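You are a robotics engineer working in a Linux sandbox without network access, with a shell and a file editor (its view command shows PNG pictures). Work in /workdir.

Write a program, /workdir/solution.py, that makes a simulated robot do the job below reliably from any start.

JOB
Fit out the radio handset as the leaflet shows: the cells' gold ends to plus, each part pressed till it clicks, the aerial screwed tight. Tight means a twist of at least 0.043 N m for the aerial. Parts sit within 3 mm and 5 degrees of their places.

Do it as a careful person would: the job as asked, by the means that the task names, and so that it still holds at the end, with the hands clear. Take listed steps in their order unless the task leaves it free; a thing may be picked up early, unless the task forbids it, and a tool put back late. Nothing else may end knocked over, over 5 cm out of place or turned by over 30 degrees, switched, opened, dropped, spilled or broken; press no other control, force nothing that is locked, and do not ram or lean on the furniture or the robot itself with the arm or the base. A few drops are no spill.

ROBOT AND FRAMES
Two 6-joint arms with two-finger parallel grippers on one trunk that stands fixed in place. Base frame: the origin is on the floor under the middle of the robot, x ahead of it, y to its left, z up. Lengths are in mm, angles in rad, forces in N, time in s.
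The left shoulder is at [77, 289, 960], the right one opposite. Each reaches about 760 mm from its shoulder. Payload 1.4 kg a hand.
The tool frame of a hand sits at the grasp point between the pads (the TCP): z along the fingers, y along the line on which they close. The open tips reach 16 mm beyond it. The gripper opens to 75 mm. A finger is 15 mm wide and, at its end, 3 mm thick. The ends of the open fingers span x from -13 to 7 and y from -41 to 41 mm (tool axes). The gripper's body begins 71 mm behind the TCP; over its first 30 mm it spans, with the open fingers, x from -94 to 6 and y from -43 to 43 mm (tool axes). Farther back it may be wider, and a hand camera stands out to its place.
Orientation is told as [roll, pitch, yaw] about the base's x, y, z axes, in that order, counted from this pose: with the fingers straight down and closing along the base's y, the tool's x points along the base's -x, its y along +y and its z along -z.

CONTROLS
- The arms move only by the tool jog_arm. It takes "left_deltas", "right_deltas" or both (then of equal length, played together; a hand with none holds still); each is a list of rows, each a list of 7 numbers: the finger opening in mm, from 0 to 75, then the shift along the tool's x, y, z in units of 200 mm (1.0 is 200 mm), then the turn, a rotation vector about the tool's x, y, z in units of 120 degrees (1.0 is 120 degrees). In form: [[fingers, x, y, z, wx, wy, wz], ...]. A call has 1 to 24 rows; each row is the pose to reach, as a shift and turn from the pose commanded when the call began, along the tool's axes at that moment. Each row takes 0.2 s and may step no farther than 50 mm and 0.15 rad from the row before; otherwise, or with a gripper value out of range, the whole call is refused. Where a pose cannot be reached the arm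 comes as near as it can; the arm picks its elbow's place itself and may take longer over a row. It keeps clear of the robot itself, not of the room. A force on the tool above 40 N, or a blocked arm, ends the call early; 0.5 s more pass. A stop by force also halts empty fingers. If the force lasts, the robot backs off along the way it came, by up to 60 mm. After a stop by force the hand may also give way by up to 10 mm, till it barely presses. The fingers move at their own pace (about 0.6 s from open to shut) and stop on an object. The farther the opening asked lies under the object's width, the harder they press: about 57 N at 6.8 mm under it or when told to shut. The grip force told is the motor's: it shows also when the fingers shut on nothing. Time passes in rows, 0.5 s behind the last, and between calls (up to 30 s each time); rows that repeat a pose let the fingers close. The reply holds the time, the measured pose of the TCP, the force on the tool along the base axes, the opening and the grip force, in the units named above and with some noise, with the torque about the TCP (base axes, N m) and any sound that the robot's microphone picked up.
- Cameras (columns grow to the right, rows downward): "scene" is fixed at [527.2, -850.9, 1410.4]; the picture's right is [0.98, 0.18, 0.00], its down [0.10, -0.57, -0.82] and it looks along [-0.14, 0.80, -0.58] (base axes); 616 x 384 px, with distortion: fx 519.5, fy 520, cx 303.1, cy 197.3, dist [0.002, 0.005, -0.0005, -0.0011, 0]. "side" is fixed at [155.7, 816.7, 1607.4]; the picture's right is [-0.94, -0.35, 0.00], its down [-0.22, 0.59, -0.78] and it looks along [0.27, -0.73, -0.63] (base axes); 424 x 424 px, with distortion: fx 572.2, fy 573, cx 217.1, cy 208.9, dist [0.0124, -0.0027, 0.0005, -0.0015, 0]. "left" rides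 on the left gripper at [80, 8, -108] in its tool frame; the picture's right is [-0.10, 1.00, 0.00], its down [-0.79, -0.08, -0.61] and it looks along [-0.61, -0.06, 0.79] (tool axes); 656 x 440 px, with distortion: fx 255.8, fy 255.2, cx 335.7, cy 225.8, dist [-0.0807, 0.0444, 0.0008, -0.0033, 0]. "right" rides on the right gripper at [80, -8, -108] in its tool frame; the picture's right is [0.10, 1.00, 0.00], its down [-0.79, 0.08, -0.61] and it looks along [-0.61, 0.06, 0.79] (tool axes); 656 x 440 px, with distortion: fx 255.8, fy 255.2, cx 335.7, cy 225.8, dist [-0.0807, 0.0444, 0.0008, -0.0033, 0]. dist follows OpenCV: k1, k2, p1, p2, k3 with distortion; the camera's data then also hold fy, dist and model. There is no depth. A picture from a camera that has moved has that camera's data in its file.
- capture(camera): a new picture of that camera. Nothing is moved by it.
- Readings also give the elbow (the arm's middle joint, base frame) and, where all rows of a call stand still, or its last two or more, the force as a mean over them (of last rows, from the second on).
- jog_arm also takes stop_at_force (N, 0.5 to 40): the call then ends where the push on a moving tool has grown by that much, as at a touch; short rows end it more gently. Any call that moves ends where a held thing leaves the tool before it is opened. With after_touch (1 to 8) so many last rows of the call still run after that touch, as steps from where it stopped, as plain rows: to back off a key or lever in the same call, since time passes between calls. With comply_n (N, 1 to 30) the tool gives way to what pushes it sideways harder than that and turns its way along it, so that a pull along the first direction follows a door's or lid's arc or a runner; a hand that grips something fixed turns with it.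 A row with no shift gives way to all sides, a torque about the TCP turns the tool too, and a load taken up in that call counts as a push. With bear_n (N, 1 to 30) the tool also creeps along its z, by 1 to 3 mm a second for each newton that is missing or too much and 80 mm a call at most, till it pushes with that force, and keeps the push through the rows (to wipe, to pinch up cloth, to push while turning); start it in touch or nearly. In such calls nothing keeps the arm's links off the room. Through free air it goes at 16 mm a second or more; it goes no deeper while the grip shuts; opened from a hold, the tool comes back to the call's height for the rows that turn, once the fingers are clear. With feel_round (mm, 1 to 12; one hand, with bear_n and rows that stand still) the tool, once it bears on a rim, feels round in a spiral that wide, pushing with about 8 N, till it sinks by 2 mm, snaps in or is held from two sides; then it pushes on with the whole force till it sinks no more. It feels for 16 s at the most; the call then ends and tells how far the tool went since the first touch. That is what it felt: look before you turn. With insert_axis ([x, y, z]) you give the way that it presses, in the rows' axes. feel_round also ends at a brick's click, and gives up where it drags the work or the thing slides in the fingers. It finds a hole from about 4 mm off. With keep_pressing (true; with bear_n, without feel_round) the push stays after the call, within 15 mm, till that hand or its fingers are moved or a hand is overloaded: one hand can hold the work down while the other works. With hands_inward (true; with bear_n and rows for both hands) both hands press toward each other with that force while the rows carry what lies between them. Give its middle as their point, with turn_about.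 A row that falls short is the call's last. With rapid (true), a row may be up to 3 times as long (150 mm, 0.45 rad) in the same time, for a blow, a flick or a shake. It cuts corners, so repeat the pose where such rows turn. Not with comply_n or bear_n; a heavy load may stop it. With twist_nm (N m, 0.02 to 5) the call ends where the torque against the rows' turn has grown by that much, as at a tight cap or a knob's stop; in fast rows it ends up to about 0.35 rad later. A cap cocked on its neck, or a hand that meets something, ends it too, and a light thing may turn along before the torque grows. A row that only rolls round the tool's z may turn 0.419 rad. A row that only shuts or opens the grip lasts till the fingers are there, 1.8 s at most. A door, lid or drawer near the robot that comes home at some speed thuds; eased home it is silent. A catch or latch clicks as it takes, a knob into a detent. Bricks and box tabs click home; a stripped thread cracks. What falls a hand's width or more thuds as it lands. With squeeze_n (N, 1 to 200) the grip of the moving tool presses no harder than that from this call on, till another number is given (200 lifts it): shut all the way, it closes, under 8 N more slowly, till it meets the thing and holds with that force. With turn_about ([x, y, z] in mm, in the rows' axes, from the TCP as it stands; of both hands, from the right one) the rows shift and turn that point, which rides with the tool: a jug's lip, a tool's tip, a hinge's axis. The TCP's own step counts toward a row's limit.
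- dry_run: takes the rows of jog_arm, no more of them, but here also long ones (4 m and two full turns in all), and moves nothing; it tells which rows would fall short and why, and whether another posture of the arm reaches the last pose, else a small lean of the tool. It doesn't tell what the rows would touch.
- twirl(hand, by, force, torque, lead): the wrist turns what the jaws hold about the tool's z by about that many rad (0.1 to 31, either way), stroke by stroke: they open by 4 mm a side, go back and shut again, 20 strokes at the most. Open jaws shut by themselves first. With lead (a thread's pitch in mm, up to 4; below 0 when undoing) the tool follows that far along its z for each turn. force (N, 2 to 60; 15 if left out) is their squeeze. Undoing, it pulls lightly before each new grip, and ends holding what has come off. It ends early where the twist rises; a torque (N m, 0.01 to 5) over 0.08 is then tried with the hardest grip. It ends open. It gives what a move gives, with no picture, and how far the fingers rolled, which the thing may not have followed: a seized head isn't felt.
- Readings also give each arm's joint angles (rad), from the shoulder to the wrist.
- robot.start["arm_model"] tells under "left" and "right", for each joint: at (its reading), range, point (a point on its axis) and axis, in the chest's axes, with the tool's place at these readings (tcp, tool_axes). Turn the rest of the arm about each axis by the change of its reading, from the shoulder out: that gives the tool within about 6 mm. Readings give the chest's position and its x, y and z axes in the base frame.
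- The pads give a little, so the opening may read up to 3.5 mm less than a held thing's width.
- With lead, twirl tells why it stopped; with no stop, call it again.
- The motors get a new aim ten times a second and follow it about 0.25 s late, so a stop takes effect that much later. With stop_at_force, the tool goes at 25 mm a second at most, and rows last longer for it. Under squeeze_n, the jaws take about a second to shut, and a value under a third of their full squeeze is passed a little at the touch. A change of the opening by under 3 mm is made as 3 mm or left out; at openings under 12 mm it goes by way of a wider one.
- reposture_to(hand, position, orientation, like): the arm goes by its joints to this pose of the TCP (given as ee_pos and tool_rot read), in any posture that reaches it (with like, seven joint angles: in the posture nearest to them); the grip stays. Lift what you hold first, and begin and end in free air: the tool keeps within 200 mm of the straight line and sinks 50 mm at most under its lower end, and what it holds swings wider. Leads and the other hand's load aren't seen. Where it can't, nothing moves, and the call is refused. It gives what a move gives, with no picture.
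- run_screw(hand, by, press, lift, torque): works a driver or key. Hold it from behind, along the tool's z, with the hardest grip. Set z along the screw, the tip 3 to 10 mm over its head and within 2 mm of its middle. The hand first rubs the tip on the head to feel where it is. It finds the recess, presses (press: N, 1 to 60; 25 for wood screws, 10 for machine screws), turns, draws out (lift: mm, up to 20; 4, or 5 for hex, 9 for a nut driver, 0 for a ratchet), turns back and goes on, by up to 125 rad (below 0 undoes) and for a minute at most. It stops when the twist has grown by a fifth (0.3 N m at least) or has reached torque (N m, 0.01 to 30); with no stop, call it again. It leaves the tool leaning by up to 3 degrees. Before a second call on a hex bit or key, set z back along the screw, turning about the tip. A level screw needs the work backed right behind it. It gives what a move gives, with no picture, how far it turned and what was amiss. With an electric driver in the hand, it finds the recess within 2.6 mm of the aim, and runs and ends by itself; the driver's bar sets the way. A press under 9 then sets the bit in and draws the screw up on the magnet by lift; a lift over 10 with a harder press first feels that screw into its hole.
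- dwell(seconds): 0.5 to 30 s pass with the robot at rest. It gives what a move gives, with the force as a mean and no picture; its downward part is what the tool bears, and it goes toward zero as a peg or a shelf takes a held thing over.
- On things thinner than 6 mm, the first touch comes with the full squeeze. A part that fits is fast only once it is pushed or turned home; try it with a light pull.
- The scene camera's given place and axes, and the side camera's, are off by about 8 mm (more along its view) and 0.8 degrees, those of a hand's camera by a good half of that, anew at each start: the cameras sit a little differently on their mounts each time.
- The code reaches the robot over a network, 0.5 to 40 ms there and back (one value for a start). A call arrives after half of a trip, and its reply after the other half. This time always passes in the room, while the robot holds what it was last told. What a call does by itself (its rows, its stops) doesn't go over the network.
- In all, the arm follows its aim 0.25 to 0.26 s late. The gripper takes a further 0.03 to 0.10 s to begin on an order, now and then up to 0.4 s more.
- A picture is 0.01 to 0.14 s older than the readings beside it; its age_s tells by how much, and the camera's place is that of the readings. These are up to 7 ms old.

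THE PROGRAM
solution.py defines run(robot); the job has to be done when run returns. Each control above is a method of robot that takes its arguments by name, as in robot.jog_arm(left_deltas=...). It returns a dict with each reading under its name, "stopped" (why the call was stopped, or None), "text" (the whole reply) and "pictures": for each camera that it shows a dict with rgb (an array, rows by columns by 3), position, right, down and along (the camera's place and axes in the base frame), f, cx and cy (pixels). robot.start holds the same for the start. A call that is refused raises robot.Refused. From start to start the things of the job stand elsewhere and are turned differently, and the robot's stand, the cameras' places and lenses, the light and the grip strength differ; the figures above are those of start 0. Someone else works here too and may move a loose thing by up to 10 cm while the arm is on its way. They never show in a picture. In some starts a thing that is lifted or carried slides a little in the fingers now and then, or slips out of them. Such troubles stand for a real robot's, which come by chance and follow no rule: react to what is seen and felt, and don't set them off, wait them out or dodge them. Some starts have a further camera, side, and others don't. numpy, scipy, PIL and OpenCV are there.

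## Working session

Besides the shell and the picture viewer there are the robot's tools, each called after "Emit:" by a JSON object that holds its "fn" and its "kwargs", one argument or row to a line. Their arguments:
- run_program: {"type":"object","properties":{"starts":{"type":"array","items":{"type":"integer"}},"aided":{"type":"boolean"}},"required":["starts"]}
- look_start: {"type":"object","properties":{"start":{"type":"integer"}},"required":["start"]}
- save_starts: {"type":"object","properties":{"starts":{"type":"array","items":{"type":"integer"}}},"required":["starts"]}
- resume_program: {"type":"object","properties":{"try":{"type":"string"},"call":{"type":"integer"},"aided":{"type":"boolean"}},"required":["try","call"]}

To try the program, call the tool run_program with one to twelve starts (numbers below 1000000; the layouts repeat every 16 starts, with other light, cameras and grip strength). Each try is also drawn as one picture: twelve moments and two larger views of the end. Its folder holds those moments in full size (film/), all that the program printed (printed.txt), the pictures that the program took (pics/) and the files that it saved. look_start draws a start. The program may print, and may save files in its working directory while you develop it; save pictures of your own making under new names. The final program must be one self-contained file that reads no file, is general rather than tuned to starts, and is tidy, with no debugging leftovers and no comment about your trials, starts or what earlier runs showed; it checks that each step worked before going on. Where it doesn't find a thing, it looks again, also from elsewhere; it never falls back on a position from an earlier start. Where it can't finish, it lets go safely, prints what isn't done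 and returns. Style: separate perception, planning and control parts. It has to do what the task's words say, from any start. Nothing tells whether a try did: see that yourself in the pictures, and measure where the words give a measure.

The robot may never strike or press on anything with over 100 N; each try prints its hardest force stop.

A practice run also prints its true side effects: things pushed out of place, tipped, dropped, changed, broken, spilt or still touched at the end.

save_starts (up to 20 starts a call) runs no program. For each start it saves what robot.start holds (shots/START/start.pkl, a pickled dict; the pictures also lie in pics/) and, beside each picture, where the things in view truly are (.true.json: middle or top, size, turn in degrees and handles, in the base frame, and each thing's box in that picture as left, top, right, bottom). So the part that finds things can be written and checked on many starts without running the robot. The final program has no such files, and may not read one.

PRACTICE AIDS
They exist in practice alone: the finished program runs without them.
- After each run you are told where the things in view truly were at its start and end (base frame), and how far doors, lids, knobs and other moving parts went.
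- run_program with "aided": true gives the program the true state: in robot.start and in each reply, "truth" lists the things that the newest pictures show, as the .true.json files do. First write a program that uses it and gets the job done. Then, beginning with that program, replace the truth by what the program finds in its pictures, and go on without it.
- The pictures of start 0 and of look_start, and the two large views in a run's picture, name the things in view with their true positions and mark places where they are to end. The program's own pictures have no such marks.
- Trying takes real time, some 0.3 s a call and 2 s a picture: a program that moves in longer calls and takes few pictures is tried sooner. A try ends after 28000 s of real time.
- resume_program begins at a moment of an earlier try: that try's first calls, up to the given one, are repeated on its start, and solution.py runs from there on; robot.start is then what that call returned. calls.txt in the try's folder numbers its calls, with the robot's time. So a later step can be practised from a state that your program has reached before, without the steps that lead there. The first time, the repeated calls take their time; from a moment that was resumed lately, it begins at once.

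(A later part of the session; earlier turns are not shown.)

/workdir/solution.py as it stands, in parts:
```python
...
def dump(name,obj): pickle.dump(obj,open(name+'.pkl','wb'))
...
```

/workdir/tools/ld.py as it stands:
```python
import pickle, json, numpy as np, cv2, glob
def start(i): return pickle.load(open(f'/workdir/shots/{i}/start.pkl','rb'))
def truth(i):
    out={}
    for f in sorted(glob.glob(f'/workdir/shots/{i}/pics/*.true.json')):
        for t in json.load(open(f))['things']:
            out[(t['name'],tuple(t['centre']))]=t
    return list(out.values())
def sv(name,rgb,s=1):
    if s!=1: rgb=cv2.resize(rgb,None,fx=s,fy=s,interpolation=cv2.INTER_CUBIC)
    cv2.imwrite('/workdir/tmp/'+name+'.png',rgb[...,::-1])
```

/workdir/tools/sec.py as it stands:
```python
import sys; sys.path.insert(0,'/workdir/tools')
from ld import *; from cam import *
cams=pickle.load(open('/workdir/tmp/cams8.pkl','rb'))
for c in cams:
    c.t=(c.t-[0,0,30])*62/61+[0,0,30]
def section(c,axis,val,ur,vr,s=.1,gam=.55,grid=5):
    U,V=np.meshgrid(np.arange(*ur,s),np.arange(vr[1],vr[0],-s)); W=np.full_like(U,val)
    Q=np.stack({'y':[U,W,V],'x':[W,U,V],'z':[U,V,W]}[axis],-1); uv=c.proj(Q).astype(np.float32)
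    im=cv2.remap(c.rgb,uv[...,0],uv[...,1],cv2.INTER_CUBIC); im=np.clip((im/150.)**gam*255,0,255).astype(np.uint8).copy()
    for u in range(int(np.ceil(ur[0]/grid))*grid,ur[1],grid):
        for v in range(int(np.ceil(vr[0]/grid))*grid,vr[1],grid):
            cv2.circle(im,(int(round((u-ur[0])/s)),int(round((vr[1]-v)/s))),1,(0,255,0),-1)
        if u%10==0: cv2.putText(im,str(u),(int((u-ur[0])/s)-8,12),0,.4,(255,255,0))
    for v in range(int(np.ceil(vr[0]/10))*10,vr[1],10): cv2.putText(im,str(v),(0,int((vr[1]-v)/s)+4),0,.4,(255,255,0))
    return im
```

```bash
cd /workdir; cat > src/10_geometry.py <<'E'
# ======================================================================================
# Geometry and kinematics. Poses are 4 x 4 matrices in mm; most helpers take batches.
# ======================================================================================

X, Y, Z = np.eye(3)
FINGERS_DOWN = np.diag([-1.0, 1.0, -1.0])
SIDES = {"left": 1, "right": -1}
JOINT_LOW = np.array([-2.58, -1.535, 0.55, -1.535, 0.035, -2.059])
JOINT_HIGH = np.array([3.01, 2.059, 3.054, 1.535, 3.106, 2.059])
ARM_BASE = np.array([60.0, 300.0, 960.0])
SHOULDER, UPPER_ARM, FOREARM, WRIST, HAND = 20.0, 264.0, (245.0, 60.0), 74.0, (166.3, 44.0)


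def unit(v):
    return v / np.maximum(np.linalg.norm(v, axis=-1, keepdims=True), 1e-12)


def pose(rotation=np.eye(3), position=(0.0, 0.0, 0.0)):
    rotation, position = np.asarray(rotation, float), np.asarray(position, float)
    out = np.zeros(np.broadcast_shapes(rotation.shape[:-2], position.shape[:-1]) + (4, 4))
    out[..., :3, :3], out[..., :3, 3], out[..., 3, 3] = rotation, position, 1.0
    return out


def shift(x=0.0, y=0.0, z=0.0):
    return pose(position=np.stack(np.broadcast_arrays(x, y, z), -1))


def turn(axis, angle):
    """Pose that turns about an axis through the origin."""
    vector = np.asarray(axis, float) * np.asarray(angle, float)[..., None]
    matrix = Rotation.from_rotvec(vector.reshape(-1, 3)).as_matrix()
    return pose(matrix.reshape(vector.shape[:-1] + (3, 3)))


def twist(v):
    """Pose from three shifts and a rotation vector."""
    v = np.asarray(v, float)
    return pose(position=v[..., :3]) @ turn(v[..., 3:], 1.0)


def untwist(T):
    vector = Rotation.from_matrix(T[..., :3, :3].reshape(-1, 3, 3)).as_rotvec()
    return np.concatenate([T[..., :3, 3], vector.reshape(T.shape[:-2] + (3,))], -1)


def inverse(T):
    back = np.swapaxes(T[..., :3, :3], -1, -2)
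    return pose(back, -(back @ T[..., :3, 3:])[..., 0])


def apply(T, points):
    """Points (... x 3) under one pose, or points (n x 3) under a batch of poses."""
    offset = T[:3, 3] if T.ndim == 2 else T[..., None, :3, 3]
    return np.asarray(points, float) @ np.swapaxes(T[..., :3, :3], -1, -2) + offset


def blend(start, end, fractions):
    """Poses along the straight way from start to end."""
    fractions = np.asarray(fractions, float)
    turning = untwist(inverse(start) @ end)[3:]
    way = start @ turn(turning, fractions)
    way[..., :3, 3] = start[:3, 3] + fractions[..., None] * (end - start)[:3, 3]
    return way


def tilt_of(T):
    """Angle between a pose's z axis and the upright."""
    return np.arccos(np.clip(T[..., 2, 2], -1.0, 1.0))


def heading_of(T):
    return np.arctan2(T[..., 1, 0], T[..., 0, 0])


def link_poses(side, q):
    """Frames of the six joints and of the tool."""
    sign, q = SIDES[side], np.moveaxis(np.asarray(q, float), -1, 0)
    steps = (pose(position=ARM_BASE * (1, sign, 1)) @ turn(-sign * Z, q[0]),
             shift(x=SHOULDER) @ turn(Y, q[1]),
             shift(z=UPPER_ARM) @ turn(Y, q[2] - np.pi / 2),
             shift(FOREARM[0], 0.0, FOREARM[1]) @ turn(Y, q[3]),
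             shift(x=WRIST) @ turn(sign * Z, q[4] - np.pi / 2),
             turn(-sign * X, q[5]),
             shift(HAND[0], 0.0, -HAND[1]) @ turn(Y, np.pi / 2))
    return list(itertools.accumulate(steps, np.matmul))


def forward(side, q):
    return link_poses(side, q)[-1]


def jacobian(side, q):
    """Shift and turn of the tool (base axes) for each joint."""
    sign, frames = SIDES[side], link_poses(side, q)
    axes = np.stack([f[..., :3, :3] @ a for f, a in zip(frames, (-sign * Z, Y, Y, Y, sign * Z, -sign * X))], -2)
    levers = np.stack([frames[-1][..., :3, 3] - f[..., :3, 3] for f in frames[:6]], -2)
    return np.swapaxes(np.concatenate([np.cross(axes, levers), axes], -1), -1, -2)


def backward(side, T):
    """Elbow-up joint angles for tool poses; NaN where they are out of reach."""
    sign, x, z = SIDES[side], T[..., :3, 0], T[..., :3, 2]
    wrist = T[..., :3, 3] - HAND[1] * x - HAND[0] * z - ARM_BASE * (1, sign, 1)
    azimuth = np.arctan2(wrist[..., 1], wrist[..., 0])
    out = unit(wrist * (1, 1, 0))
    across = np.cross(Z, out)
    pitch = np.arctan2(-z[..., 2], (z * out).sum(-1))
    along = np.cos(pitch)[..., None] * out - np.sin(pitch)[..., None] * Z
    knuckle = wrist - WRIST * along
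    radius, height, forearm = (knuckle * out).sum(-1) - SHOULDER, knuckle[..., 2], np.hypot(*FOREARM)
    cosine = (radius ** 2 + height ** 2 - UPPER_ARM ** 2 - forearm ** 2) / (2 * UPPER_ARM * forearm)
    bend = np.arccos(np.where(np.abs(cosine) <= 1, cosine, np.nan))
    lean = np.arctan2(radius, height) - np.arctan2(forearm * np.sin(bend), UPPER_ARM + forearm * np.cos(bend))
    elbow = bend + np.arctan2(FOREARM[1], FOREARM[0])
    under = np.cross(across, along)
    roll = np.arctan2((np.cross(under, x) * z).sum(-1), (under * x).sum(-1))
    swing = np.arcsin(np.clip((z * across).sum(-1), -1, 1))
    return np.stack([-sign * azimuth, lean, elbow, pitch - lean - elbow + np.pi / 2,
                     np.pi / 2 + sign * swing, -sign * roll], -1)


def joint_room(q):
    """Distance of the nearest joint from its limit; -1 where there is no posture."""
    return np.nan_to_num(np.minimum(q - JOINT_LOW, JOINT_HIGH - q).min(-1), nan=-1.0)


def robust_fit(residuals, start, steps, prior, rounds=4):
    """Gauss-Newton fit that discounts outliers.

    residuals maps a batch of parameter vectors to errors in standard deviations, prior is the
    information on the parameters' being zero. Returns the parameters, the information that the
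    errors gave on them, and the last errors."""
    x, steps = np.array(start, float), np.asarray(steps, float)
    for _ in range(rounds):
        errors = residuals(x + np.vstack([np.zeros(len(x)), np.diag(steps)]))
        slopes = (errors[1:] - errors[0]) / steps[:, None]
        scale = max(2.0, 2.0 * np.median(np.abs(errors[0])))
        weighted = slopes / (1 + (errors[0] / scale) ** 2)
        information = weighted @ slopes.T
        x -= np.linalg.solve(information + prior, weighted @ errors[0] + prior @ x)
    return x, information, residuals(x[None])[0]


def spread(*sigmas):
    """Information matrix of independent parameters with these standard deviations."""
    return np.diag(1.0 / np.square(np.hstack(sigmas)))


E
cat > src/00_head.py <<'E'
"""Fits out the radio handset: two cells, cover, crystal, two stick knobs, aerial."""
import itertools

import cv2
import numpy as np
from scipy import ndimage
from scipy.spatial.transform import Rotation


E
cat > src/20_view.py <<'E'
# ======================================================================================
# Perception: pictures
# ======================================================================================

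class View:
    """A picture, its lens, and the pose of the camera that took it."""

    def __init__(self, picture):
        self.focal = np.array([picture["f"], picture.get("fy", picture["f"])])
        self.centre = np.array([picture["cx"], picture["cy"]])
        self.dist = np.array(picture.get("dist", np.zeros(5)), float)
        axes = np.array([picture["right"], picture["down"], picture["along"]], float).T
        self.pose = pose(Rotation.from_matrix(axes).as_matrix(), picture["position"])
        self.rgb = self._balanced(np.asarray(picture["rgb"], np.float32))
        self.grey = self.rgb.mean(-1)

    @staticmethod
    def _balanced(rgb):
        """The picture scaled so that its bright, pale surfaces are white."""
        sample = cv2.blur(rgb, (5, 5))[::4, ::4].reshape(-1, 3)
        level = sample.mean(-1)
        pale = (np.ptp(sample, axis=-1) < 0.35 * level) & (sample.max(-1) < 250)
        if pale.sum() > 100:
            sample, level = sample[pale], level[pale]
        return rgb / np.maximum(np.median(sample[level >= 0.6 * np.percentile(level, 97)], 0), 1.0)

    def pixels(self, points):
        """Pixels of points given in the camera's frame."""
        k1, k2, p1, p2, k3 = self.dist
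        x, y = np.moveaxis(np.clip(points[..., :2] / np.maximum(points[..., 2:], 1e-3), -3, 3), -1, 0)
        r2 = x * x + y * y
        gain = 1 + r2 * (k1 + r2 * (k2 + r2 * k3))
        return self.centre + self.focal * np.stack([x * gain + 2 * p1 * x * y + p2 * (r2 + 2 * x * x),
                                                    y * gain + 2 * p2 * x * y + p1 * (r2 + 2 * y * y)], -1)

    def project(self, points):
        return self.pixels(apply(inverse(self.pose), points))

    def rays(self, pixels):
        """Directions, in the camera's frame, in which these pixels look."""
        pixels = np.asarray(pixels, float)
        lens = np.array([[self.focal[0], 0, self.centre[0]], [0, self.focal[1], self.centre[1]], [0, 0, 1]])
        flat = cv2.undistortPointsIter(pixels.reshape(-1, 1, 2), lens, self.dist, None, None, (3, 30, 1e-8))
        return np.concatenate([flat.reshape(pixels.shape), np.ones(pixels.shape[:-1] + (1,))], -1)

    def on_level(self, pixels, height):
        """Points at this height that the pixels show."""
        rays = self.rays(pixels) @ self.pose[:3, :3].T
        return self.pose[:3, 3] + rays * (height - self.pose[2, 3]) / np.minimum(rays[..., 2:], -1e-3)

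    def inside(self, pixels, margin=2):
        size = np.array(self.grey.shape[::-1])
        return ((pixels >= margin) & (pixels <= size - 1 - margin)).all(-1)

    @staticmethod
    def sample(image, pixels):
        """Values of an image at a two-dimensional array of pixels."""
        return cv2.remap(image, pixels.astype(np.float32), None, cv2.INTER_LINEAR, borderMode=cv2.BORDER_REPLICATE)

    @functools.cached_property
    def hsv(self):
        return np.moveaxis(cv2.cvtColor(cv2.GaussianBlur(self.rgb, (0, 0), 0.8), cv2.COLOR_RGB2HSV), -1, 0)

    def mask(self, colour):
        """Where the picture has this colour."""
        hue, width, saturation, low, high = COLOURS[colour]
        h, s, v = self.hsv
        return (np.abs((h - hue + 180) % 360 - 180) <= width) & (s >= saturation) & (v >= low) & (v <= high)


# hue and its tolerance in degrees, least saturation, least and most brightness
COLOURS = {
    "red": (357, 13, 0.55, 0.15, 9.0),
    "blue": (218, 22, 0.40, 0.12, 9.0),
    "orange": (24, 10, 0.70, 0.30, 9.0),
    "gold": (46, 11, 0.55, 0.25, 9.0),
    "green": (150, 45, 0.22, 0.07, 0.7),
    "wood": (32, 10, 0.35, 0.35, 9.0),
    "black": (0, 180, 0.0, 0.0, 0.38),
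}


def peak_offset(before, top, after):
    """Where a parabola through three neighbouring values has its top."""
    return 0.5 * (before - after) / np.minimum(before - 2 * top + after, -1e-9)


E
sed -i 's/^import itertools/import functools\nimport itertools/' src/00_head.py
cat > src/21_handset.py <<'E'
# ======================================================================================
# Perception: the handset. Its frame lies on the table under its middle, with x toward the
# blue stick and y toward the aerial.
# ======================================================================================

FACE = 30.0
RINGS = {"red": np.array([-62.0, -8.0, FACE]), "blue": np.array([62.0, -8.0, FACE])}
RING_RADIUS = 19.55
RING_TINT = {"red": np.float32([1.0, -0.5, -0.5]), "blue": np.float32([-0.8, -0.2, 1.0])}
# text, middle, width and height of the lettering on the face
WORDS = (("CRYSTAL", -41.42, 29.69, 31.2, 5.5), ("AERIAL", -0.19, 26.47, 28.3, 5.7),
         ("TWIN", 34.28, 41.74, 21.7, 6.2), ("STICK", 60.62, 41.82, 25.2, 6.3),
         ("DRIVE", -62.34, -36.80, 23.4, 5.9), ("TURN", 61.51, -36.80, 21.5, 5.6))
PRINT_STEP = 0.4


def face_grid(x, y, columns, rows):
    """Points of the face in a patch of so many steps to each side of (x, y)."""
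    u, v = np.meshgrid(np.arange(-columns, columns + 1), np.arange(rows, -rows - 1, -1))
    return np.stack([x + PRINT_STEP * u, y + PRINT_STEP * v, np.full(u.shape, FACE)], -1)


@functools.cache
def lettering(text, width, height):
    """How dark lettering of this size looks, with a small border round it."""
    sheet = np.zeros((200, 160 * len(text)), np.uint8)
    cv2.putText(sheet, text, (20, 150), cv2.FONT_HERSHEY_DUPLEX, 4, 255, 14, cv2.LINE_AA)
    left, top, wide, high = cv2.boundingRect(sheet)
    scale = np.array([wide / width, -high / height])
    sheet = cv2.GaussianBlur(sheet.astype(np.float32), (0, 0), 0.3 * scale[0], sigmaY=-0.3 * scale[1])
    grid = face_grid(0, 0, int((width / 2 + 1.5) / PRINT_STEP), int((height / 2 + 1.5) / PRINT_STEP))
    return -View.sample(sheet, grid[..., :2] * scale + (left + wide / 2 - 0.5, top + high / 2 - 0.5))


def find_words(view, to_camera, reach):
    """Places on the face and pixels of the words that show within reach mm of where they should."""
    places, pixels, margin = [], [], int(reach / PRINT_STEP) + 2
    for text, x, y, width, height in WORDS:
        pattern = lettering(text, width, height)
        grid = view.pixels(apply(to_camera, face_grid(x, y, pattern.shape[1] // 2 + margin,
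                                                      pattern.shape[0] // 2 + margin)))
        zoom = [np.linalg.norm(np.diff(grid, axis=a), axis=-1).mean() for a in (1, 0)]
        if min(zoom) < 0.16 or not view.inside(grid[margin:-margin, margin:-margin], 0).all():
            continue
        pattern = cv2.GaussianBlur(pattern, (0, 0), 0.9 / zoom[0], sigmaY=0.9 / zoom[1])
        score = cv2.matchTemplate(view.sample(view.grey, grid), pattern, cv2.TM_CCOEFF_NORMED)
        _, best, _, (column, row) = cv2.minMaxLoc(score)
        if best > 0.7 and 0 < column < 2 * margin and 0 < row < 2 * margin:
            du = column + peak_offset(*score[row, column - 1:column + 2]) - margin
            dv = row + peak_offset(*score[row - 1:row + 2, column]) - margin
            places.append((x, y, FACE))
            pixels.append(view.pixels(apply(to_camera, (x + du * PRINT_STEP, y - dv * PRINT_STEP, FACE))))
    return np.reshape(places, (-1, 3)), np.reshape(pixels, (-1, 2))


def find_ring_edges(view, to_camera, reach):
    """Places, pixels and outward directions in the picture of points on the coloured rings' rims."""
    angles = np.linspace(0, 2 * np.pi, 32, endpoint=False)
    spokes = np.stack([np.cos(angles), np.sin(angles), 0 * angles], -1)
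    radii = RING_RADIUS + np.arange(-reach - 2.4, reach + 2.5, 0.2)
    rows, found = np.arange(len(angles)), []
    for colour, middle in RINGS.items():
        grid = view.pixels(apply(to_camera, middle + spokes[:, None] * radii[:, None]))
        rgb = ndimage.gaussian_filter1d(view.sample(view.rgb, grid), 2.5, axis=1)
        tint, grey = rgb @ RING_TINT[colour], rgb.min(-1)
        fall = -np.gradient(tint, axis=1)
        at = 12 + fall[:, 12:-12].argmax(1)
        inner, outer = tint[rows, at - 10], tint[rows, at + 10]
        good = ((inner - outer > 0.12) & (outer < 0.5 * inner) & (grey[rows, at + 10] > 1.2 * grey[rows, at - 10])
                & (at > 12) & (at < len(radii) - 13) & view.inside(grid).all(1))
        radius = radii[at] + 0.2 * np.clip(peak_offset(*(fall[rows, at + k] for k in (-1, 0, 1))), -1, 1)
        places = middle + RING_RADIUS * spokes
        along = view.pixels(apply(to_camera, places + np.cross(Z, spokes))) - view.pixels(apply(to_camera, places))
        found.append(np.hstack([places, view.pixels(apply(to_camera, middle + radius[:, None] * spokes)),
                                unit(along[:, ::-1] * (1, -1))])[good])
    return np.split(np.vstack(found), (3, 5), axis=1)


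def track_handset(view, camera, doubt):
    """Refines a camera's pose in the handset's frame, which may be off by doubt mm.

    Returns the pose and the information on its twist, or None if too little of the face shows."""
    prior, x = spread([2 * doubt] * 3, [doubt / 100] * 3), np.zeros(6)
    for reach in (doubt, max(doubt / 2, 2.5), 2.0, 1.5):
        to_camera = inverse(camera @ twist(x))
        words, word_pixels = find_words(view, to_camera, reach)
        rim, rim_pixels, outward = find_ring_edges(view, to_camera, reach)
        if 6 * len(words) + len(rim) < 20:
            return None

        def residuals(xs):
            shown = view.pixels(apply(inverse(camera @ twist(xs)), np.vstack([words, rim])))
            return np.hstack([(shown[:, :len(words)] - word_pixels).reshape(len(xs), -1) / 0.25,
                              ((shown[:, len(words):] - rim_pixels) * outward).sum(-1) / 0.5])

        x, information, errors = robust_fit(residuals, x, [0.01] * 3 + [1e-4] * 3, prior)
    words_met = (np.abs(errors[:2 * len(words)]).reshape(-1, 2).max(1) < 3).sum()
    rim_met = (np.abs(errors[2 * len(words):]) < 2).sum()
    if words_met < 1 or 6 * words_met + rim_met < max(26, 0.6 * (6 * len(words) + len(rim))):
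        return None
    return camera @ twist(x), information


def ring_blobs(view, colour):
    """Middle pixels and long radii of the blobs of a colour that surround something dark."""
    mask = view.mask(colour).astype(np.uint8)
    blobs = []
    for contour in cv2.findContours(mask, cv2.RETR_EXTERNAL, cv2.CHAIN_APPROX_NONE)[0]:
        hull = cv2.convexHull(contour)
        if len(hull) >= 6 and cv2.contourArea(hull) > 80:
            filled = cv2.fillConvexPoly(np.zeros_like(mask), hull, 1) > 0
            if 0.2 < mask[filled].mean() < 0.85:
                middle, axes, _ = cv2.fitEllipse(hull)
                blobs.append((middle, max(axes) / 2))
    return blobs


def find_handset(view):
    """Searches the whole picture; returns what track_handset does, for a handset that lies flat."""
    for (red, red_size), (blue, blue_size) in itertools.product(ring_blobs(view, "red"), ring_blobs(view, "blue")):
        rays = view.rays([red, blue]) @ view.pose[:3, :3].T
        if unit(rays)[:, 2].max() > -0.25:
            continue
        rays /= -rays[:, 2:]
        span = rays[1] - rays[0]
        rays *= np.linalg.norm(RINGS["blue"] - RINGS["red"]) / max(np.linalg.norm(span), 1e-6)
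        radii = np.array([red_size, blue_size]) * (rays @ view.pose[:3, 2]) / view.focal[0]
        if (np.abs(np.log(radii / RING_RADIUS)) > 0.45).any():
            continue
        handset = (pose(position=view.pose[:3, 3] + rays[0]) @ turn(Z, np.arctan2(span[1], span[0]))
                   @ pose(position=-RINGS["red"]))
        found = track_handset(view, inverse(handset) @ view.pose, 7.0)
        if found and tilt_of(view.pose @ inverse(found[0])) < 0.2:
            return found
    return None


E
cat > tools/lib.py <<'E'
import glob,sys,pickle,json,time
for f in sorted(glob.glob('/workdir/src/[0-9]*.py')): exec(compile(open(f).read(),f,'exec'))
sys.path.insert(0,'/workdir/tools')
from ld import start,truth,sv
np.set_printoptions(precision=2,suppress=True,linewidth=190)
E
python3 - <<'E'
exec(open('/workdir/tools/lib.py').read())
s=start(0)
for side in SIDES:
    q=np.delete(s[side+'_joint angles'],2); T=forward(side,q); print(T[:3,3],s[side+'_ee_pos'],backward(side,T)-q)
import sec
log=pickle.load(open('runs/003_start8/log.pkl','rb'))
for i,l in enumerate(log):
    t=time.time(); v=View(l[1]['pictures']['left']); f=find_handset(v); dt=time.time()-t
    if f is None: print(i,None,dt); continue
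    sd=np.sqrt(np.diag(np.linalg.inv(f[1])))
    print(i,round(dt,2),sd[:3],np.degrees(sd[3:]), (untwist(inverse(pose(sec.cams[i].R,sec.cams[i].t))@f[0])*[1,1,1,57,57,57]) if i<15 else '')
for i in range(16):
    for c,p in start(i)['pictures'].items():
        v=View(p); f=find_handset(v)
        if f: H=v.pose@inverse(f[0]); print(i,c,H[:3,3],np.degrees(heading_of(H)).round(1),np.degrees(tilt_of(H)).round(1),[(t['centre'],t['yaw']) for t in truth(i) if 'handset' in t['name']])
E
```

```text
[317.13 105.24 966.08] [317.2, 105.0, 965.7] [-0.  0.  0. -0.  0. -0.]
[ 246.35 -483.47  962.59] [246.5, -483.7, 962.5] [-0. -0.  0. -0. -0.  0.]
0 0.09 [0.98 1.01 0.45] [0.33 0.26 0.13] [ 0.35 -0.55 -0.22 -0.16 -0.09 -0.02]
1 0.05 [0.69 0.64 0.28] [0.21 0.17 0.12] [ 0.22 -0.2  -0.02 -0.04 -0.05 -0.02]
2 0.05 [0.44 0.39 0.18] [0.14 0.12 0.09] [-0.35 -0.66 -0.28 -0.25  0.13  0.06]
3 0.05 [1.69 0.96 0.35] [0.28 0.44 0.24] [ 0.18 -0.05 -0.03 -0.02 -0.03 -0.  ]
4 0.04 [0.87 0.86 0.23] [0.24 0.22 0.19] [ 0.32 -0.5   0.07 -0.14 -0.06 -0.05]
5 None 0.01903367042541504
6 0.05 [0.91 1.35 0.23] [0.38 0.24 0.17] [ 0.73 -0.19  0.11 -0.05 -0.18 -0.11]
7 None 0.02534627914428711
8 0.05 [0.71 0.59 0.28] [0.2  0.19 0.12] [ 0.74  0.17  0.22  0.06 -0.19 -0.09]
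9 0.05 [0.59 0.38 0.24] [0.15 0.16 0.11] [ 0.37 -0.07  0.06 -0.03 -0.1  -0.06]
10 0.05 [0.55 0.67 0.29] [0.24 0.15 0.09] [-0.16  0.69  0.37  0.23  0.02  0.03]
11 0.05 [0.48 0.46 0.23] [0.18 0.13 0.09] [-0.1   0.38  0.28  0.13  0.02  0.02]
12 0.05 [1.04 1.59 0.56] [0.52 0.28 0.16] [-0.67  0.2   0.17  0.07  0.15  0.1 ]
13 0.05 [0.68 0.96 0.31] [0.32 0.18 0.16] [-0.19 -0.58 -0.05 -0.19  0.02  0.01]
14 None 0.020653247833251953
15 None 0.020854711532592773
16 None 0.01900196075439453
17 None 0.017711162567138672
18 None 0.019487380981445312
19 None 0.02028346061706543
20 None 0.02249884605407715
21 None 0.02061748504638672
22 None 0.019353866577148438
23 None 0.020871877670288086
3 left [485.55 119.06 723.55] 10.6 2.3 [([481.0, 114.0, 767.0], 8.0)]
3 side [484.47 136.71 721.71] 8.0 0.3 [([481.0, 114.0, 767.0], 8.0)]
4 right [492.79  -1.49 734.24] -1.0 2.0 [([479.0, -11.0, 767.0], 2.0)]
6 left [548.14 124.46 732.43] 91.9 2.7 [([530.0, 129.0, 767.0], 90.0)]
7 scene [468.36  54.91 712.28] -88.8 0.1 [([473.0, 34.0, 767.0], -89.0)]
8 right [444.87  66.72 737.29] -87.0 2.5 [([433.0, 53.0, 767.0], -86.0)]
8 left [412.66  23.2  740.8 ] -91.3 1.9 [([433.0, 53.0, 767.0], -86.0)]
10 side [511.02 -72.85 708.73] 137.3 0.6 [([516.0, -98.0, 767.0], 137.0)]
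12 right [367.    89.59 722.67] -148.6 1.6 [([345.0, 84.0, 767.0], -147.0)]
12 left [357.89  55.75 738.46] -149.1 4.7 [([345.0, 84.0, 767.0], -147.0)]
14 right [462.67  22.43 727.59] -75.7 0.3 [([469.0, 9.0, 767.0], -80.0)]
```

```bash
cd /workdir; cat > tools/mk.sh <<'E'
#!/bin/bash
# usage: mk.sh [extra files...]  -> solution.py
cd /workdir; cat src/[0-9]*.py "$@" > solution.py; python3 -m py_compile solution.py && wc -l solution.py
E
chmod +x tools/mk.sh; mkdir -p exp; cat > exp/collect.py <<'E'
import pickle
def euler(T): return [float(a) for a in Rotation.from_matrix(T[:3,:3]@FINGERS_DOWN).as_euler('xyz')]
def tool(p,yaw,tilt=0.,az=0.):
    return pose(position=p)@turn([np.sin(az),-np.cos(az),0],tilt)@turn(Z,yaw)@pose(FINGERS_DOWN)
def run(robot):
    rng=np.random.default_rng(1); log=[]
    H=[t for t in robot.start['truth'] if 'handset' in t['name']]
    if not H: H=[t for t in robot.capture(camera='side')['truth'] if 'handset' in t['name']]
    c=np.array(H[0]['centre'],float)
    def jump(side,T): return robot.reposture_to(hand=side,position=[float(a) for a in T[:3,3]],orientation=euler(T))
    for side,sg in SIDES.items(): jump(side,tool([290,sg*420,1000],0))
    for side,sg in SIDES.items():
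        v=View(robot.start['pictures'][side]); mount=inverse(forward(side,np.delete(robot.start[side+'_joint angles'],2)))@v.pose
        n=0
        for it in range(20000):
            p=np.array([rng.uniform(250,c[0]+20),c[1]+rng.uniform(-170,170),rng.uniform(890,980)])
            az=np.arctan2(p[1]-sg*300,p[0]-60)+rng.normal()*.8
            T=tool(p,rng.uniform(-3.1,3.1),rng.uniform(-.2,.7),az)
            q=backward(side,T)
            if joint_room(q)<.08: continue
            v.pose=T@mount
            if v.pose[2,3]<930 or v.pose[0,3]>c[0]+60: continue
            uv=v.project(c+np.array([[70,70,0],[-70,70,0],[70,-70,0],[-70,-70,0],[0,0,0]]))
            if not v.inside(uv,-10).all() or uv[-1,1]>170: continue
            try: r=jump(side,T)
            except robot.Refused as e: print(e); continue
            r=robot.dwell(seconds=.5)
            log.append((side,robot.capture(camera=side),r,T)); n+=1
            if n>=45: break
        jump(side,tool([290,sg*420,1000],0))
    pickle.dump(log,open('log.pkl','wb'))
E
tools/mk.sh exp/collect.py
```

```text
414 solution.py
```

Emit:
{"fn": "run_program", "kwargs": {
  "starts": [4,7,10],
  "aided": true
}}

```text
start 4: the program ran to its end; ended at 226 s after 274 calls; force stops 0; side effects: none; picture: runs/011_start4/film.png
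truly, at the start (base frame, mm): radio handset middle [479.0, -11.0, 767.0], turned 2.0 degrees; green cell middle [612.0, -224.0, 747.0], turned 29.0 degrees; green cell middle [464.0, -132.0, 747.0], turned -8.0 degrees; cell cover middle [570.0, 140.0, 752.0], turned 147.0 degrees; crystal middle [433.0, 95.0, 744.0], turned 85.0 degrees; red stick knob middle [495.0, 205.0, 750.0], turned 173.0 degrees; blue stick knob middle [660.0, 227.0, 750.0], turned -169.0 degrees; aerial middle [527.0, -192.0, 798.0], turned -97.0 degrees; cell holder middle [475.0, -186.0, 750.0], turned -97.0 degrees; black two-by-two sloped brick middle [455.0, -325.0, 752.0], turned 94.0 degrees; black two-by-two sloped brick middle [530.0, -325.0, 752.0], turned 97.0 degrees; yellow two-by-two sloped brick middle [455.0, -415.0, 752.0], turned 87.0 degrees; red two-by-two sloped brick middle [605.0, -325.0, 752.0], turned -90.0 degrees; red two-by-two sloped brick middle [530.0, -415.0, 752.0], turned 92.0 degrees
truly, at the end (base frame, mm): radio handset middle [479.0, -11.0, 767.0], turned 2.0 degrees; green cell middle [612.0, -224.0, 747.0], turned 29.0 degrees; green cell middle [464.0, -132.0, 747.0], turned -8.0 degrees; cell cover middle [570.0, 140.0, 752.0], turned 147.0 degrees; crystal middle [433.0, 95.0, 744.0], turned 85.0 degrees; red stick knob middle [495.0, 205.0, 750.0], turned 173.0 degrees; blue stick knob middle [660.0, 227.0, 750.0], turned -169.0 degrees; aerial middle [527.0, -192.0, 798.0], turned -97.0 degrees; yellow two-by-two sloped brick middle [455.0, -415.0, 752.0], turned 87.0 degrees; black two-by-two sloped brick middle [455.0, -325.0, 752.0], turned 94.0 degrees; red two-by-two sloped brick middle [530.0, -415.0, 752.0], turned 92.0 degrees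; toy wheel middle [535.0, -511.0, 754.0], turned to 0.0 degrees (shut 0.0, open 360.0); black two-by-two sloped brick middle [530.0, -325.0, 752.0], turned 97.0 degrees; toy wheel middle [535.0, -609.0, 754.0], turned to 0.0 degrees (shut 0.0, open 360.0); cell holder middle [475.0, -186.0, 750.0], turned -97.0 degrees; dark grey wheeled base middle [575.0, -560.0, 758.0], turned -90.0 degrees
truly, parts that move: toy wheel turns from 0 (shut) to 360 (open) degrees: 0 at the start, 0 to 0 on the way, 0 at the end; toy wheel turns from 0 (shut) to 360 (open) degrees: 0 at the start, 0 to 0 on the way, 0 at the end; toy wheel turns from 0 (shut) to 360 (open) degrees: 0 at the start, 0 to 0 on the way, 0 at the end

start 7: the program ran to its end; ended at 220 s after 274 calls; force stops 0; side effects: none; picture: runs/011_start7/film.png
truly, at the start (base frame, mm): radio handset middle [473.0, 34.0, 767.0], turned -89.0 degrees; green cell middle [571.0, -97.0, 747.0], turned 107.0 degrees; green cell middle [590.0, -185.0, 747.0], turned 145.0 degrees; cell cover middle [594.0, 117.0, 752.0], turned -159.0 degrees; crystal middle [519.0, 188.0, 744.0], turned -29.0 degrees; red stick knob middle [392.0, 255.0, 750.0], turned -147.0 degrees; blue stick knob middle [430.0, 161.0, 750.0], turned -45.0 degrees; aerial middle [525.0, -133.0, 798.0], turned -90.0 degrees; yellow two-by-two sloped brick middle [455.0, -365.0, 752.0], turned 87.0 degrees; black two-by-two sloped brick middle [455.0, -275.0, 752.0], turned 94.0 degrees; toy wheel middle [535.0, -461.0, 754.0], turned to 0.0 degrees (shut 0.0, open 360.0); red two-by-two sloped brick middle [530.0, -365.0, 752.0], turned 92.0 degrees; toy wheel middle [535.0, -559.0, 754.0], turned to 0.0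 degrees (shut 0.0, open 360.0); dark grey wheeled base middle [575.0, -510.0, 758.0], turned -90.0 degrees; black two-by-two sloped brick middle [530.0, -275.0, 752.0], turned 97.0 degrees; black two-by-four brick middle [530.0, -655.0, 752.0], turned -96.0 degrees
truly, at the end (base frame, mm): radio handset middle [473.0, 34.0, 767.0], turned -89.0 degrees; green cell middle [571.0, -97.0, 747.0], turned 107.0 degrees; green cell middle [590.0, -185.0, 747.0], turned 145.0 degrees; cell cover middle [594.0, 117.0, 752.0], turned -159.0 degrees; crystal middle [519.0, 188.0, 744.0], turned -29.0 degrees; red stick knob middle [392.0, 255.0, 750.0], turned -147.0 degrees; blue stick knob middle [430.0, 161.0, 750.0], turned -45.0 degrees; aerial middle [525.0, -133.0, 798.0], turned -90.0 degrees; yellow two-by-two sloped brick middle [455.0, -365.0, 752.0], turned 87.0 degrees; black two-by-two sloped brick middle [455.0, -275.0, 752.0], turned 94.0 degrees; toy wheel middle [535.0, -461.0, 754.0], turned to 0.0 degrees (shut 0.0, open 360.0); red two-by-two sloped brick middle [530.0, -365.0, 752.0], turned 92.0 degrees; toy wheel middle [535.0, -559.0, 754.0], turned to 0.0 degrees (shut 0.0, open 360.0); black two-by-two sloped brick middle [530.0, -275.0, 752.0], turned 97.0 degrees; dark grey wheeled base middle [575.0, -510.0, 758.0], turned -90.0 degrees; toy wheel middle [615.0, -461.0, 754.0], turned to 0.0 degrees (shut 0.0, open 360.0)
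truly, parts that move: toy wheel turns from 0 (shut) to 360 (open) degrees: 0 at the start, 0 to 0 on the way, 0 at the end; toy wheel turns from 0 (shut) to 360 (open) degrees: 0 at the start, 0 to 0 on the way, 0 at the end; toy wheel turns from 0 (shut) to 360 (open) degrees: 0 at the start, 0 to 0 on the way, 0 at the end; toy wheel turns from 0 (shut) to 360 (open) degrees: 0 at the start, 0 to 0 on the way, 0 at the end

start 10: the program ran to its end; ended at 216 s after 274 calls; force stops 0; side effects: none; picture: runs/011_start10/film.png
truly, at the start (base frame, mm): radio handset middle [516.0, -98.0, 767.0], turned 137.0 degrees; green cell middle [513.0, -336.0, 747.0], turned -165.0 degrees; green cell middle [636.0, -264.0, 747.0], turned 52.0 degrees; cell cover middle [511.0, 108.0, 752.0], turned -116.0 degrees; crystal middle [587.0, 43.0, 744.0], turned 63.0 degrees; red stick knob middle [393.0, 60.0, 750.0], turned -17.0 degrees; blue stick knob middle [421.0, 126.0, 750.0], turned 66.0 degrees; aerial middle [541.0, -274.0, 798.0], turned -97.0 degrees; yellow two-by-two sloped brick middle [455.0, -515.0, 752.0], turned 87.0 degrees; black two-by-two sloped brick middle [455.0, -425.0, 752.0], turned 94.0 degrees; red two-by-two sloped brick middle [530.0, -515.0, 752.0], turned 92.0 degrees; black two-by-two sloped brick middle [530.0, -425.0, 752.0], turned 97.0 degrees; toy wheel middle [535.0, -611.0, 754.0], turned to 0.0 degrees (shut 0.0, open 360.0); cell holder middle [489.0, -267.0, 750.0], turned -97.0 degrees; grey two-by-four building plate middle [605.0, -515.0, 745.0], turned -82.0 degrees; dark grey wheeled base middle [575.0, -660.0, 758.0], turned -90.0 degrees
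truly, at the end (base frame, mm): radio handset middle [516.0, -98.0, 767.0], turned 137.0 degrees; green cell middle [513.0, -336.0, 747.0], turned -165.0 degrees; green cell middle [636.0, -264.0, 747.0], turned 52.0 degrees; cell cover middle [511.0, 108.0, 752.0], turned -116.0 degrees; crystal middle [587.0, 43.0, 744.0], turned 63.0 degrees; red stick knob middle [393.0, 60.0, 750.0], turned -17.0 degrees; blue stick knob middle [421.0, 126.0, 750.0], turned 66.0 degrees; aerial middle [541.0, -274.0, 798.0], turned -97.0 degrees; black two-by-two sloped brick middle [455.0, -425.0, 752.0], turned 94.0 degrees; yellow two-by-two sloped brick middle [455.0, -515.0, 752.0], turned 87.0 degrees; black two-by-two sloped brick middle [530.0, -425.0, 752.0], turned 97.0 degrees; cell holder middle [489.0, -267.0, 750.0], turned -97.0 degrees; red two-by-two sloped brick middle [530.0, -515.0, 752.0], turned 92.0 degrees; toy wheel middle [535.0, -611.0, 754.0], turned to 0.0 degrees (shut 0.0, open 360.0); red two-by-two sloped brick middle [605.0, -425.0, 752.0], turned -90.0 degrees; grey two-by-four building plate middle [605.0, -515.0, 745.0], turned -82.0 degrees
truly, parts that move: toy wheel turns from 0 (shut) to 360 (open) degrees: 0 at the start, 0 to 0 on the way, 0 at the end
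```

```bash
cd /workdir; cat > tools/cal0.py <<'E'
exec(open('/workdir/tools/lib.py').read())
from scipy.optimize import least_squares
def measured(side,r): return pose(Rotation.from_euler('xyz',r[side+'_tool_rot']).as_matrix()@FINGERS_DOWN,r[side+'_ee_pos'])
def load(run):
    log=pickle.load(open(f'/workdir/runs/{run}/log.pkl','rb')); D=[]
    for side,cap,r,T in log:
        v=View(cap['pictures'][side]); f=find_handset(v)
        if f is None: continue
        q=backward(side,measured(side,r))
        D.append(dict(side=side,q=q,C=f[0],I=f[1],v=v,mount=inverse(forward(side,q))@v.pose,r=r,qc=backward(side,T)))
    return D,len(log)
def grav(side,q):
    # gravity torques (N m) of a rough mass model
    F=link_poses(side,q); sg=SIDES[side]; ax=(-sg*Z,Y,Y,Y,sg*Z,-sg*X)
    ms=[(1,[0,0,132],1.5),(2,[120,0,55],1.0),(3,[60,0,0],.45),(4,[10,0,0],.4),(6,[-35,0,-95],.7)]
    out=[]
    for j in range(6):
        a=F[j][...,:3,:3]@ax[j]; o=F[j][...,:3,3]; t=0
        for k,c,m in ms:
            if k>=j: t=t+(np.cross((F[k]@np.r_[c,1])[...,:3]-o,[0,0,-9.81e-3*m])*a).sum(-1)
        out.append(t)
    return np.stack(out,-1)
if __name__=='__main__':
  for run in sys.argv[1:]:
    D,n=load(run); print(run,len(D),n)
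    H0=np.median([untwist(d['v'].pose@inverse(d['C'])) for d in D],0); H0[3:5]=0
    G={}
    for s in SIDES:
        E=[d for d in D if d['side']==s]
        G[s]=dict(q=np.array([d['q'] for d in E]),C=np.array([d['C'] for d in E]),m=twist(np.mean([untwist(d['mount']) for d in E],0)),lag=np.array([d['qc']-d['q'] for d in E]),
                 L=np.array([np.linalg.cholesky(np.linalg.inv(np.linalg.inv(d['I'])+np.diag([.2]*3+[.001]*3)**2)).T for d in E]))
        G[s]['g']=grav(s,G[s]['q'])
    for model in ('offs','grav','grav+sign','grav+lag','all'):
        def res(x,raw=False):
            H=twist(H0+[x[0],x[1],x[2],0,0,x[3]]); out=[]
            for k,s in enumerate(SIDES):
                y=x[5+30*k:35+30*k]; g=G[s]
                q=g['q']+y[:6]+g['g']*y[12:18]+np.tanh(g['g']/.05)*y[18:24]+g['lag']*y[24:30]
                C=g['C'].copy(); C[:,:3,3]=(C[:,:3,3]-[0,0,30])*(1+x[4])+[0,0,30]
                e=untwist(inverse(H@C)@forward(s,q)@g['m']@twist(y[6:12]))
                out.append(e if raw else (g['L']@e[...,None]).ravel())
            if raw: return np.vstack(out)
            sd=np.r_[[.1]*6,[5]*3,[.01]*3,[.02 if model!='offs' else 1e-6]*6,[.02 if model in('grav+sign','all') else 1e-6]*6,[1 if model in('grav+lag','all') else 1e-6]*6]
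            return np.r_[np.concatenate(out),x[5:]/np.tile(sd,2)]
        s=least_squares(res,np.zeros(65),loss='soft_l1',x_scale='jac',max_nfev=30); x=s.x; e=res(x,True)
        print(model,'rms',np.sqrt(np.mean(s.fun[:-60]**2)).round(2),'H',H0[:3]+x[:3],np.degrees(H0[5]+x[3]).round(2),'scale',(1+x[4]).round(4),'mad',1.48*np.median(abs(e),0)*[1,1,1,57,57,57])
        for k,sd in enumerate(SIDES):
            y=x[5+30*k:35+30*k]; print('   ',sd,'offs',np.degrees(y[:6]),'he',y[6:9],np.degrees(y[9:12]),'g',y[12:18]*1000,'sg',y[18:24]*1000,'lag',y[24:30])
E
python3 tools/cal0.py 011_start4 011_start7 011_start10
```

```text
011_start4 68 90
offs rms 2.14 H [465.64  -4.42 741.49] 2.59 scale 0.9711 mad [1.66 2.97 1.64 0.35 0.38 0.27]
    left offs [-0.2   0.26  0.22  3.54  1.67 -2.33] he [-2.06  4.09 -2.54] [0.13 0.06 0.15] g [-0. -0.  0.  0. -0.  0.] sg [-0.  0.  0.  0.  0.  0.] lag [-0. -0.  0. -0.  0. -0.]
    right offs [ 1.87 -0.23  0.78  1.03  2.42 -1.64] he [ 3.31 -0.23 -7.44] [-0.02  0.03 -0.1 ] g [-0. -0.  0.  0. -0.  0.] sg [-0. -0.  0.  0. -0.  0.] lag [-0. -0.  0. -0. -0. -0.]
grav rms 2.01 H [468.74  -6.18 736.64] 2.48 scale 0.9705 mad [1.54 2.39 1.27 0.37 0.3  0.22]
    left offs [-0.18  1.17 -1.52  3.61  1.73 -2.41] he [-2.18  0.12  1.89] [0.1  0.05 0.14] g [ 0.   -0.82  2.77 10.52 12.73 26.56] sg [-0.  0. -0.  0.  0.  0.] lag [-0. -0.  0. -0.  0. -0.]
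    right offs [ 1.5   0.2   1.24  0.64  2.41 -1.87] he [ 3.57 -2.42 -4.95] [-0.04 -0.   -0.13] g [ 0.   -0.18 -1.79 10.06  1.11 10.83] sg [-0.  0.  0.  0.  0.  0.] lag [-0. -0.  0. -0. -0. -0.]
grav+sign rms 1.96 H [468.48  -6.15 736.41] 2.49 scale 0.9708 mad [1.62 2.3  1.29 0.37 0.31 0.2 ]
    left offs [-0.12  1.03 -1.43  3.52  1.75 -2.35] he [-2.2   0.02  1.84] [0.09 0.07 0.16] g [-0.   -0.73  3.09  7.62  1.82 -1.73] sg [ 0.    0.71 -0.97  2.    2.22  3.47] lag [-0. -0.  0. -0.  0. -0.]
    right offs [ 1.53  0.16  1.35  0.58  2.42 -1.85] he [ 3.65 -2.52 -4.98] [-0.04 -0.01 -0.13] g [ 0.   -0.21 -2.09  9.51 -7.74 -0.08] sg [0.   0.11 0.92 0.78 1.92 1.73] lag [-0. -0.  0. -0. -0. -0.]
grav+lag rms 1.18 H [469.39  -5.56 738.82] 2.49 scale 0.9745 mad [1.25 1.71 1.15 0.34 0.23 0.21]
    left offs [-0.28  0.72 -1.13  3.9   1.76 -2.49] he [-2.24  1.43  0.79] [0.17 0.06 0.15] g [  0.    -0.28   1.31   8.02   9.67 -10.49] sg [-0.  0. -0.  0.  0. -0.] lag [-0.45 -0.07 -0.01 -0.04 -0.1  -0.09]
    right offs [ 1.62 -0.04  0.85  1.17  2.52 -1.78] he [ 3.62 -1.77 -4.93] [-0.02  0.01 -0.12] g [  0.     0.18  -2.18   9.7  -11.4  -32.04] sg [ 0. -0.  0.  0.  0. -0.] lag [-0.59 -0.06 -0.01 -0.03 -0.16 -0.07]
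all rms 1.08 H [469.18  -5.19 739.15] 2.54 scale 0.9742 mad [1.13 1.75 1.12 0.34 0.2  0.2 ]
    left offs [-0.29  0.4  -0.45  3.72  1.76 -2.39] he [-2.03  1.74  0.47] [0.17 0.04 0.21] g [-0.   -0.15  0.54  5.65 -0.5  -0.13] sg [ 0.    3.76 -5.68  3.42  1.45 -1.19] lag [-0.45 -0.07 -0.   -0.04 -0.11 -0.1 ]
    right offs [ 1.65 -0.03  0.45  1.17  2.49 -1.76] he [ 3.58 -1.71 -4.88] [-0.    0.04 -0.14] g [  0.     0.2   -1.96   7.13 -11.23  -0.36] sg [ 0.   -0.41  5.05  1.95  0.11 -3.18] lag [-0.61 -0.06 -0.01 -0.06 -0.16 -0.08]
011_start7 79 90
offs rms 2.04 H [473.26  38.29 737.67] -88.19 scale 0.9717 mad [2.4  2.48 1.5  0.52 0.38 0.27]
    left offs [-1.26  0.6   0.48  0.34 -0.32  2.49] he [-4.75  3.15 -2.74] [-0.03 -0.57 -0.23] g [ 0.  0.  0.  0. -0.  0.] sg [-0.  0.  0.  0. -0.  0.] lag [-0. -0.  0. -0.  0. -0.]
    right offs [ 1.81  0.65 -0.37 -1.76  2.72 -5.09] he [ 3.06  2.44 -7.76] [-0.08  0.08 -0.08] g [-0. -0.  0.  0. -0. -0.] sg [-0.  0. -0.  0. -0. -0.] lag [-0. -0.  0. -0. -0. -0.]
grav rms 1.94 H [473.92  39.18 736.35] -88.12 scale 0.9685 mad [2.42 2.81 1.43 0.48 0.33 0.25]
    left offs [-1.42  0.22  0.12  0.47 -0.36  2.44] he [-4.79  0.87  0.8 ] [-0.02 -0.56 -0.23] g [-0.    0.41  0.65  9.47  7.32 58.3 ] sg [ 0.  0.  0.  0. -0.  0.] lag [-0. -0. -0. -0. -0. -0.]
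    right offs [ 1.83  0.84 -0.27 -1.76  2.71 -5.13] he [ 3.1   0.8  -5.51] [-0.11  0.09 -0.07] g [-0.    0.01 -1.52  8.9   1.08 -8.93] sg [-0.  0. -0.  0.  0. -0.] lag [-0. -0.  0. -0. -0. -0.]
grav+sign rms 1.92 H [474.04  39.6  735.82] -88.05 scale 0.9689 mad [2.3  2.94 1.5  0.49 0.32 0.27]
    left offs [-1.47  0.25 -0.22  0.4  -0.37  2.46] he [-4.78  0.84  0.66] [-0.05 -0.55 -0.22] g [ 0.    0.38  2.1   5.72 14.78 -0.87] sg [-0.    0.17 -0.15  1.05 -1.49  4.93] lag [-0. -0.  0. -0. -0. -0.]
    right offs [ 1.86  0.83  0.01 -1.94  2.72 -5.15] he [ 3.17  0.75 -5.32] [-0.08  0.09 -0.07] g [ 0.   -0.01 -2.31  9.29 -4.87  0.95] sg [-0.    0.58  0.01  1.72  1.52 -1.34] lag [-0. -0.  0. -0. -0. -0.]
grav+lag rms 1.26 H [472.21  38.17 737.85] -88.25 scale 0.9709 mad [2.11 2.91 1.28 0.59 0.33 0.25]
    left offs [-1.16 -0.26  1.02  0.65 -0.31  2.57] he [-4.24  1.43  0.42] [-0.01 -0.62 -0.26] g [-0.    0.7  -1.84 10.34  5.13  5.99] sg [ 0. -0.  0.  0.  0.  0.] lag [-0.43 -0.07 -0.06 -0.04 -0.12 -0.11]
    right offs [ 1.91  0.32 -0.06 -1.52  2.73 -4.88] he [ 3.1   1.71 -6.97] [-0.11  0.06 -0.1 ] g [ -0.     0.33  -1.28   4.23  -2.91 -35.74] sg [-0.  0. -0.  0.  0. -0.] lag [-0.5  -0.05 -0.02 -0.07 -0.16 -0.12]
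all rms 1.22 H [472.25  38.44 737.09] -88.19 scale 0.9713 mad [2.18 2.97 1.28 0.57 0.28 0.29]
    left offs [-1.19 -0.23  0.88  0.54 -0.33  2.59] he [-4.18  1.36  0.37] [-0.02 -0.61 -0.26] g [ 0.    0.69 -1.14  7.66  2.72 -1.08] sg [-0.   -0.16  0.61  1.24  0.49  1.03] lag [-0.43 -0.07 -0.05 -0.04 -0.12 -0.11]
    right offs [ 1.93  0.27  0.21 -1.75  2.73 -4.92] he [ 3.28  1.54 -6.69] [-0.08  0.05 -0.11] g [-0.    0.35 -1.79  4.44 -6.89 -0.37] sg [-0.    0.19  0.15  1.81  1.69 -3.41] lag [-0.51 -0.05 -0.01 -0.06 -0.14 -0.13]
011_start10 55 90
offs rms 2.1 H [513.93 -94.34 739.53] 137.52 scale 0.9693 mad [1.69 2.01 1.39 0.39 0.27 0.2 ]
    left offs [-0.76  0.05  0.9   0.93 -0.03  1.71] he [1.59 2.93 2.04] [ 0.21 -0.02 -0.09] g [-0.  0.  0.  0.  0.  0.] sg [ 0.  0.  0.  0. -0.  0.] lag [-0. -0.  0. -0. -0. -0.]
    right offs [-0.03  0.05  0.46 -0.41 -1.22 -2.  ] he [ 0.58  2.   -2.02] [-0.58  0.03 -0.02] g [-0.  0.  0.  0. -0. -0.] sg [ 0.  0.  0.  0.  0. -0.] lag [-0. -0.  0. -0. -0. -0.]
grav rms 1.94 H [511.48 -98.44 742.55] 137.11 scale 0.9628 mad [2.08 2.64 1.6  0.46 0.3  0.25]
    left offs [-0.32 -0.03 -0.04  1.59 -0.06  1.77] he [0.97 1.05 5.53] [0.16 0.07 0.  ] g [-0.    0.17 -0.3   9.61  2.28  6.57] sg [ 0. -0. -0.  0. -0.  0.] lag [-0. -0.  0. -0. -0. -0.]
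    right offs [-0.39 -1.47  0.41 -0.22 -1.28 -1.93] he [ 0.99  2.21 -0.86] [-0.6  -0.04 -0.09] g [-0.    1.45  2.26  1.28  4.42 -2.68] sg [-0. -0.  0.  0.  0. -0.] lag [-0. -0.  0. -0. -0. -0.]
grav+sign rms 1.85 H [511.15 -98.5  742.3 ] 137.15 scale 0.9631 mad [1.81 2.43 1.57 0.48 0.31 0.22]
    left offs [-0.27  0.01 -1.17  1.36 -0.04  1.83] he [1.29 1.35 5.03] [ 0.12  0.06 -0.02] g [-0.    0.21  3.51  3.23 15.92 -0.12] sg [ 0.    0.01 -0.8   6.43 -3.36  0.89] lag [-0. -0.  0. -0. -0. -0.]
    right offs [-0.38 -1.49  0.79 -0.39 -1.28 -1.94] he [ 1.1   2.31 -1.05] [-0.55 -0.05 -0.1 ] g [ 0.    1.45  1.49 -0.64 -7.81 -0.6 ] sg [ 0.   -1.01  0.55  1.82  2.85 -0.86] lag [-0. -0.  0. -0. -0. -0.]
grav+lag rms 1.34 H [511.89 -95.18 744.62] 137.41 scale 0.9631 mad [1.68 2.12 1.11 0.45 0.27 0.17]
    left offs [-0.58 -0.6  -0.18  1.86  0.02  1.83] he [1.44 1.92 4.17] [ 0.19  0.   -0.07] g [-0.    0.77  0.76  4.63  9.44 -3.14] sg [ 0. -0. -0.  0.  0. -0.] lag [-0.55 -0.07 -0.02 -0.04 -0.11 -0.03]
    right offs [-0.04 -1.46  0.67  0.15 -1.26 -1.86] he [1.04 1.8  0.12] [-0.6  -0.03 -0.09] g [  0.     1.48  -0.54   5.16 -15.43  -6.6 ] sg [ 0. -0.  0.  0.  0. -0.] lag [-0.55 -0.03 -0.01 -0.06 -0.18 -0.08]
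all rms 1.25 H [511.26 -95.65 744.28] 137.37 scale 0.9631 mad [1.58 2.28 1.06 0.47 0.32 0.21]
    left offs [-0.49 -0.61 -0.23  1.57  0.04  1.87] he [1.48 1.91 4.22] [ 0.2   0.02 -0.05] g [0.   0.75 1.32 2.31 7.36 0.27] sg [-0.   -0.43 -0.16  5.02  0.34 -1.49] lag [-0.53 -0.06 -0.04 -0.05 -0.13 -0.05]
    right offs [-0.07 -1.62  1.17 -0.11 -1.28 -1.84] he [ 1.01  2.07 -0.22] [-0.55 -0.03 -0.08] g [ -0.     1.65  -1.22   3.08 -25.9    0.01] sg [ 0.   -1.09  0.8   2.02  2.96 -1.37] lag [-0.56 -0.04 -0.01 -0.06 -0.16 -0.09]
```

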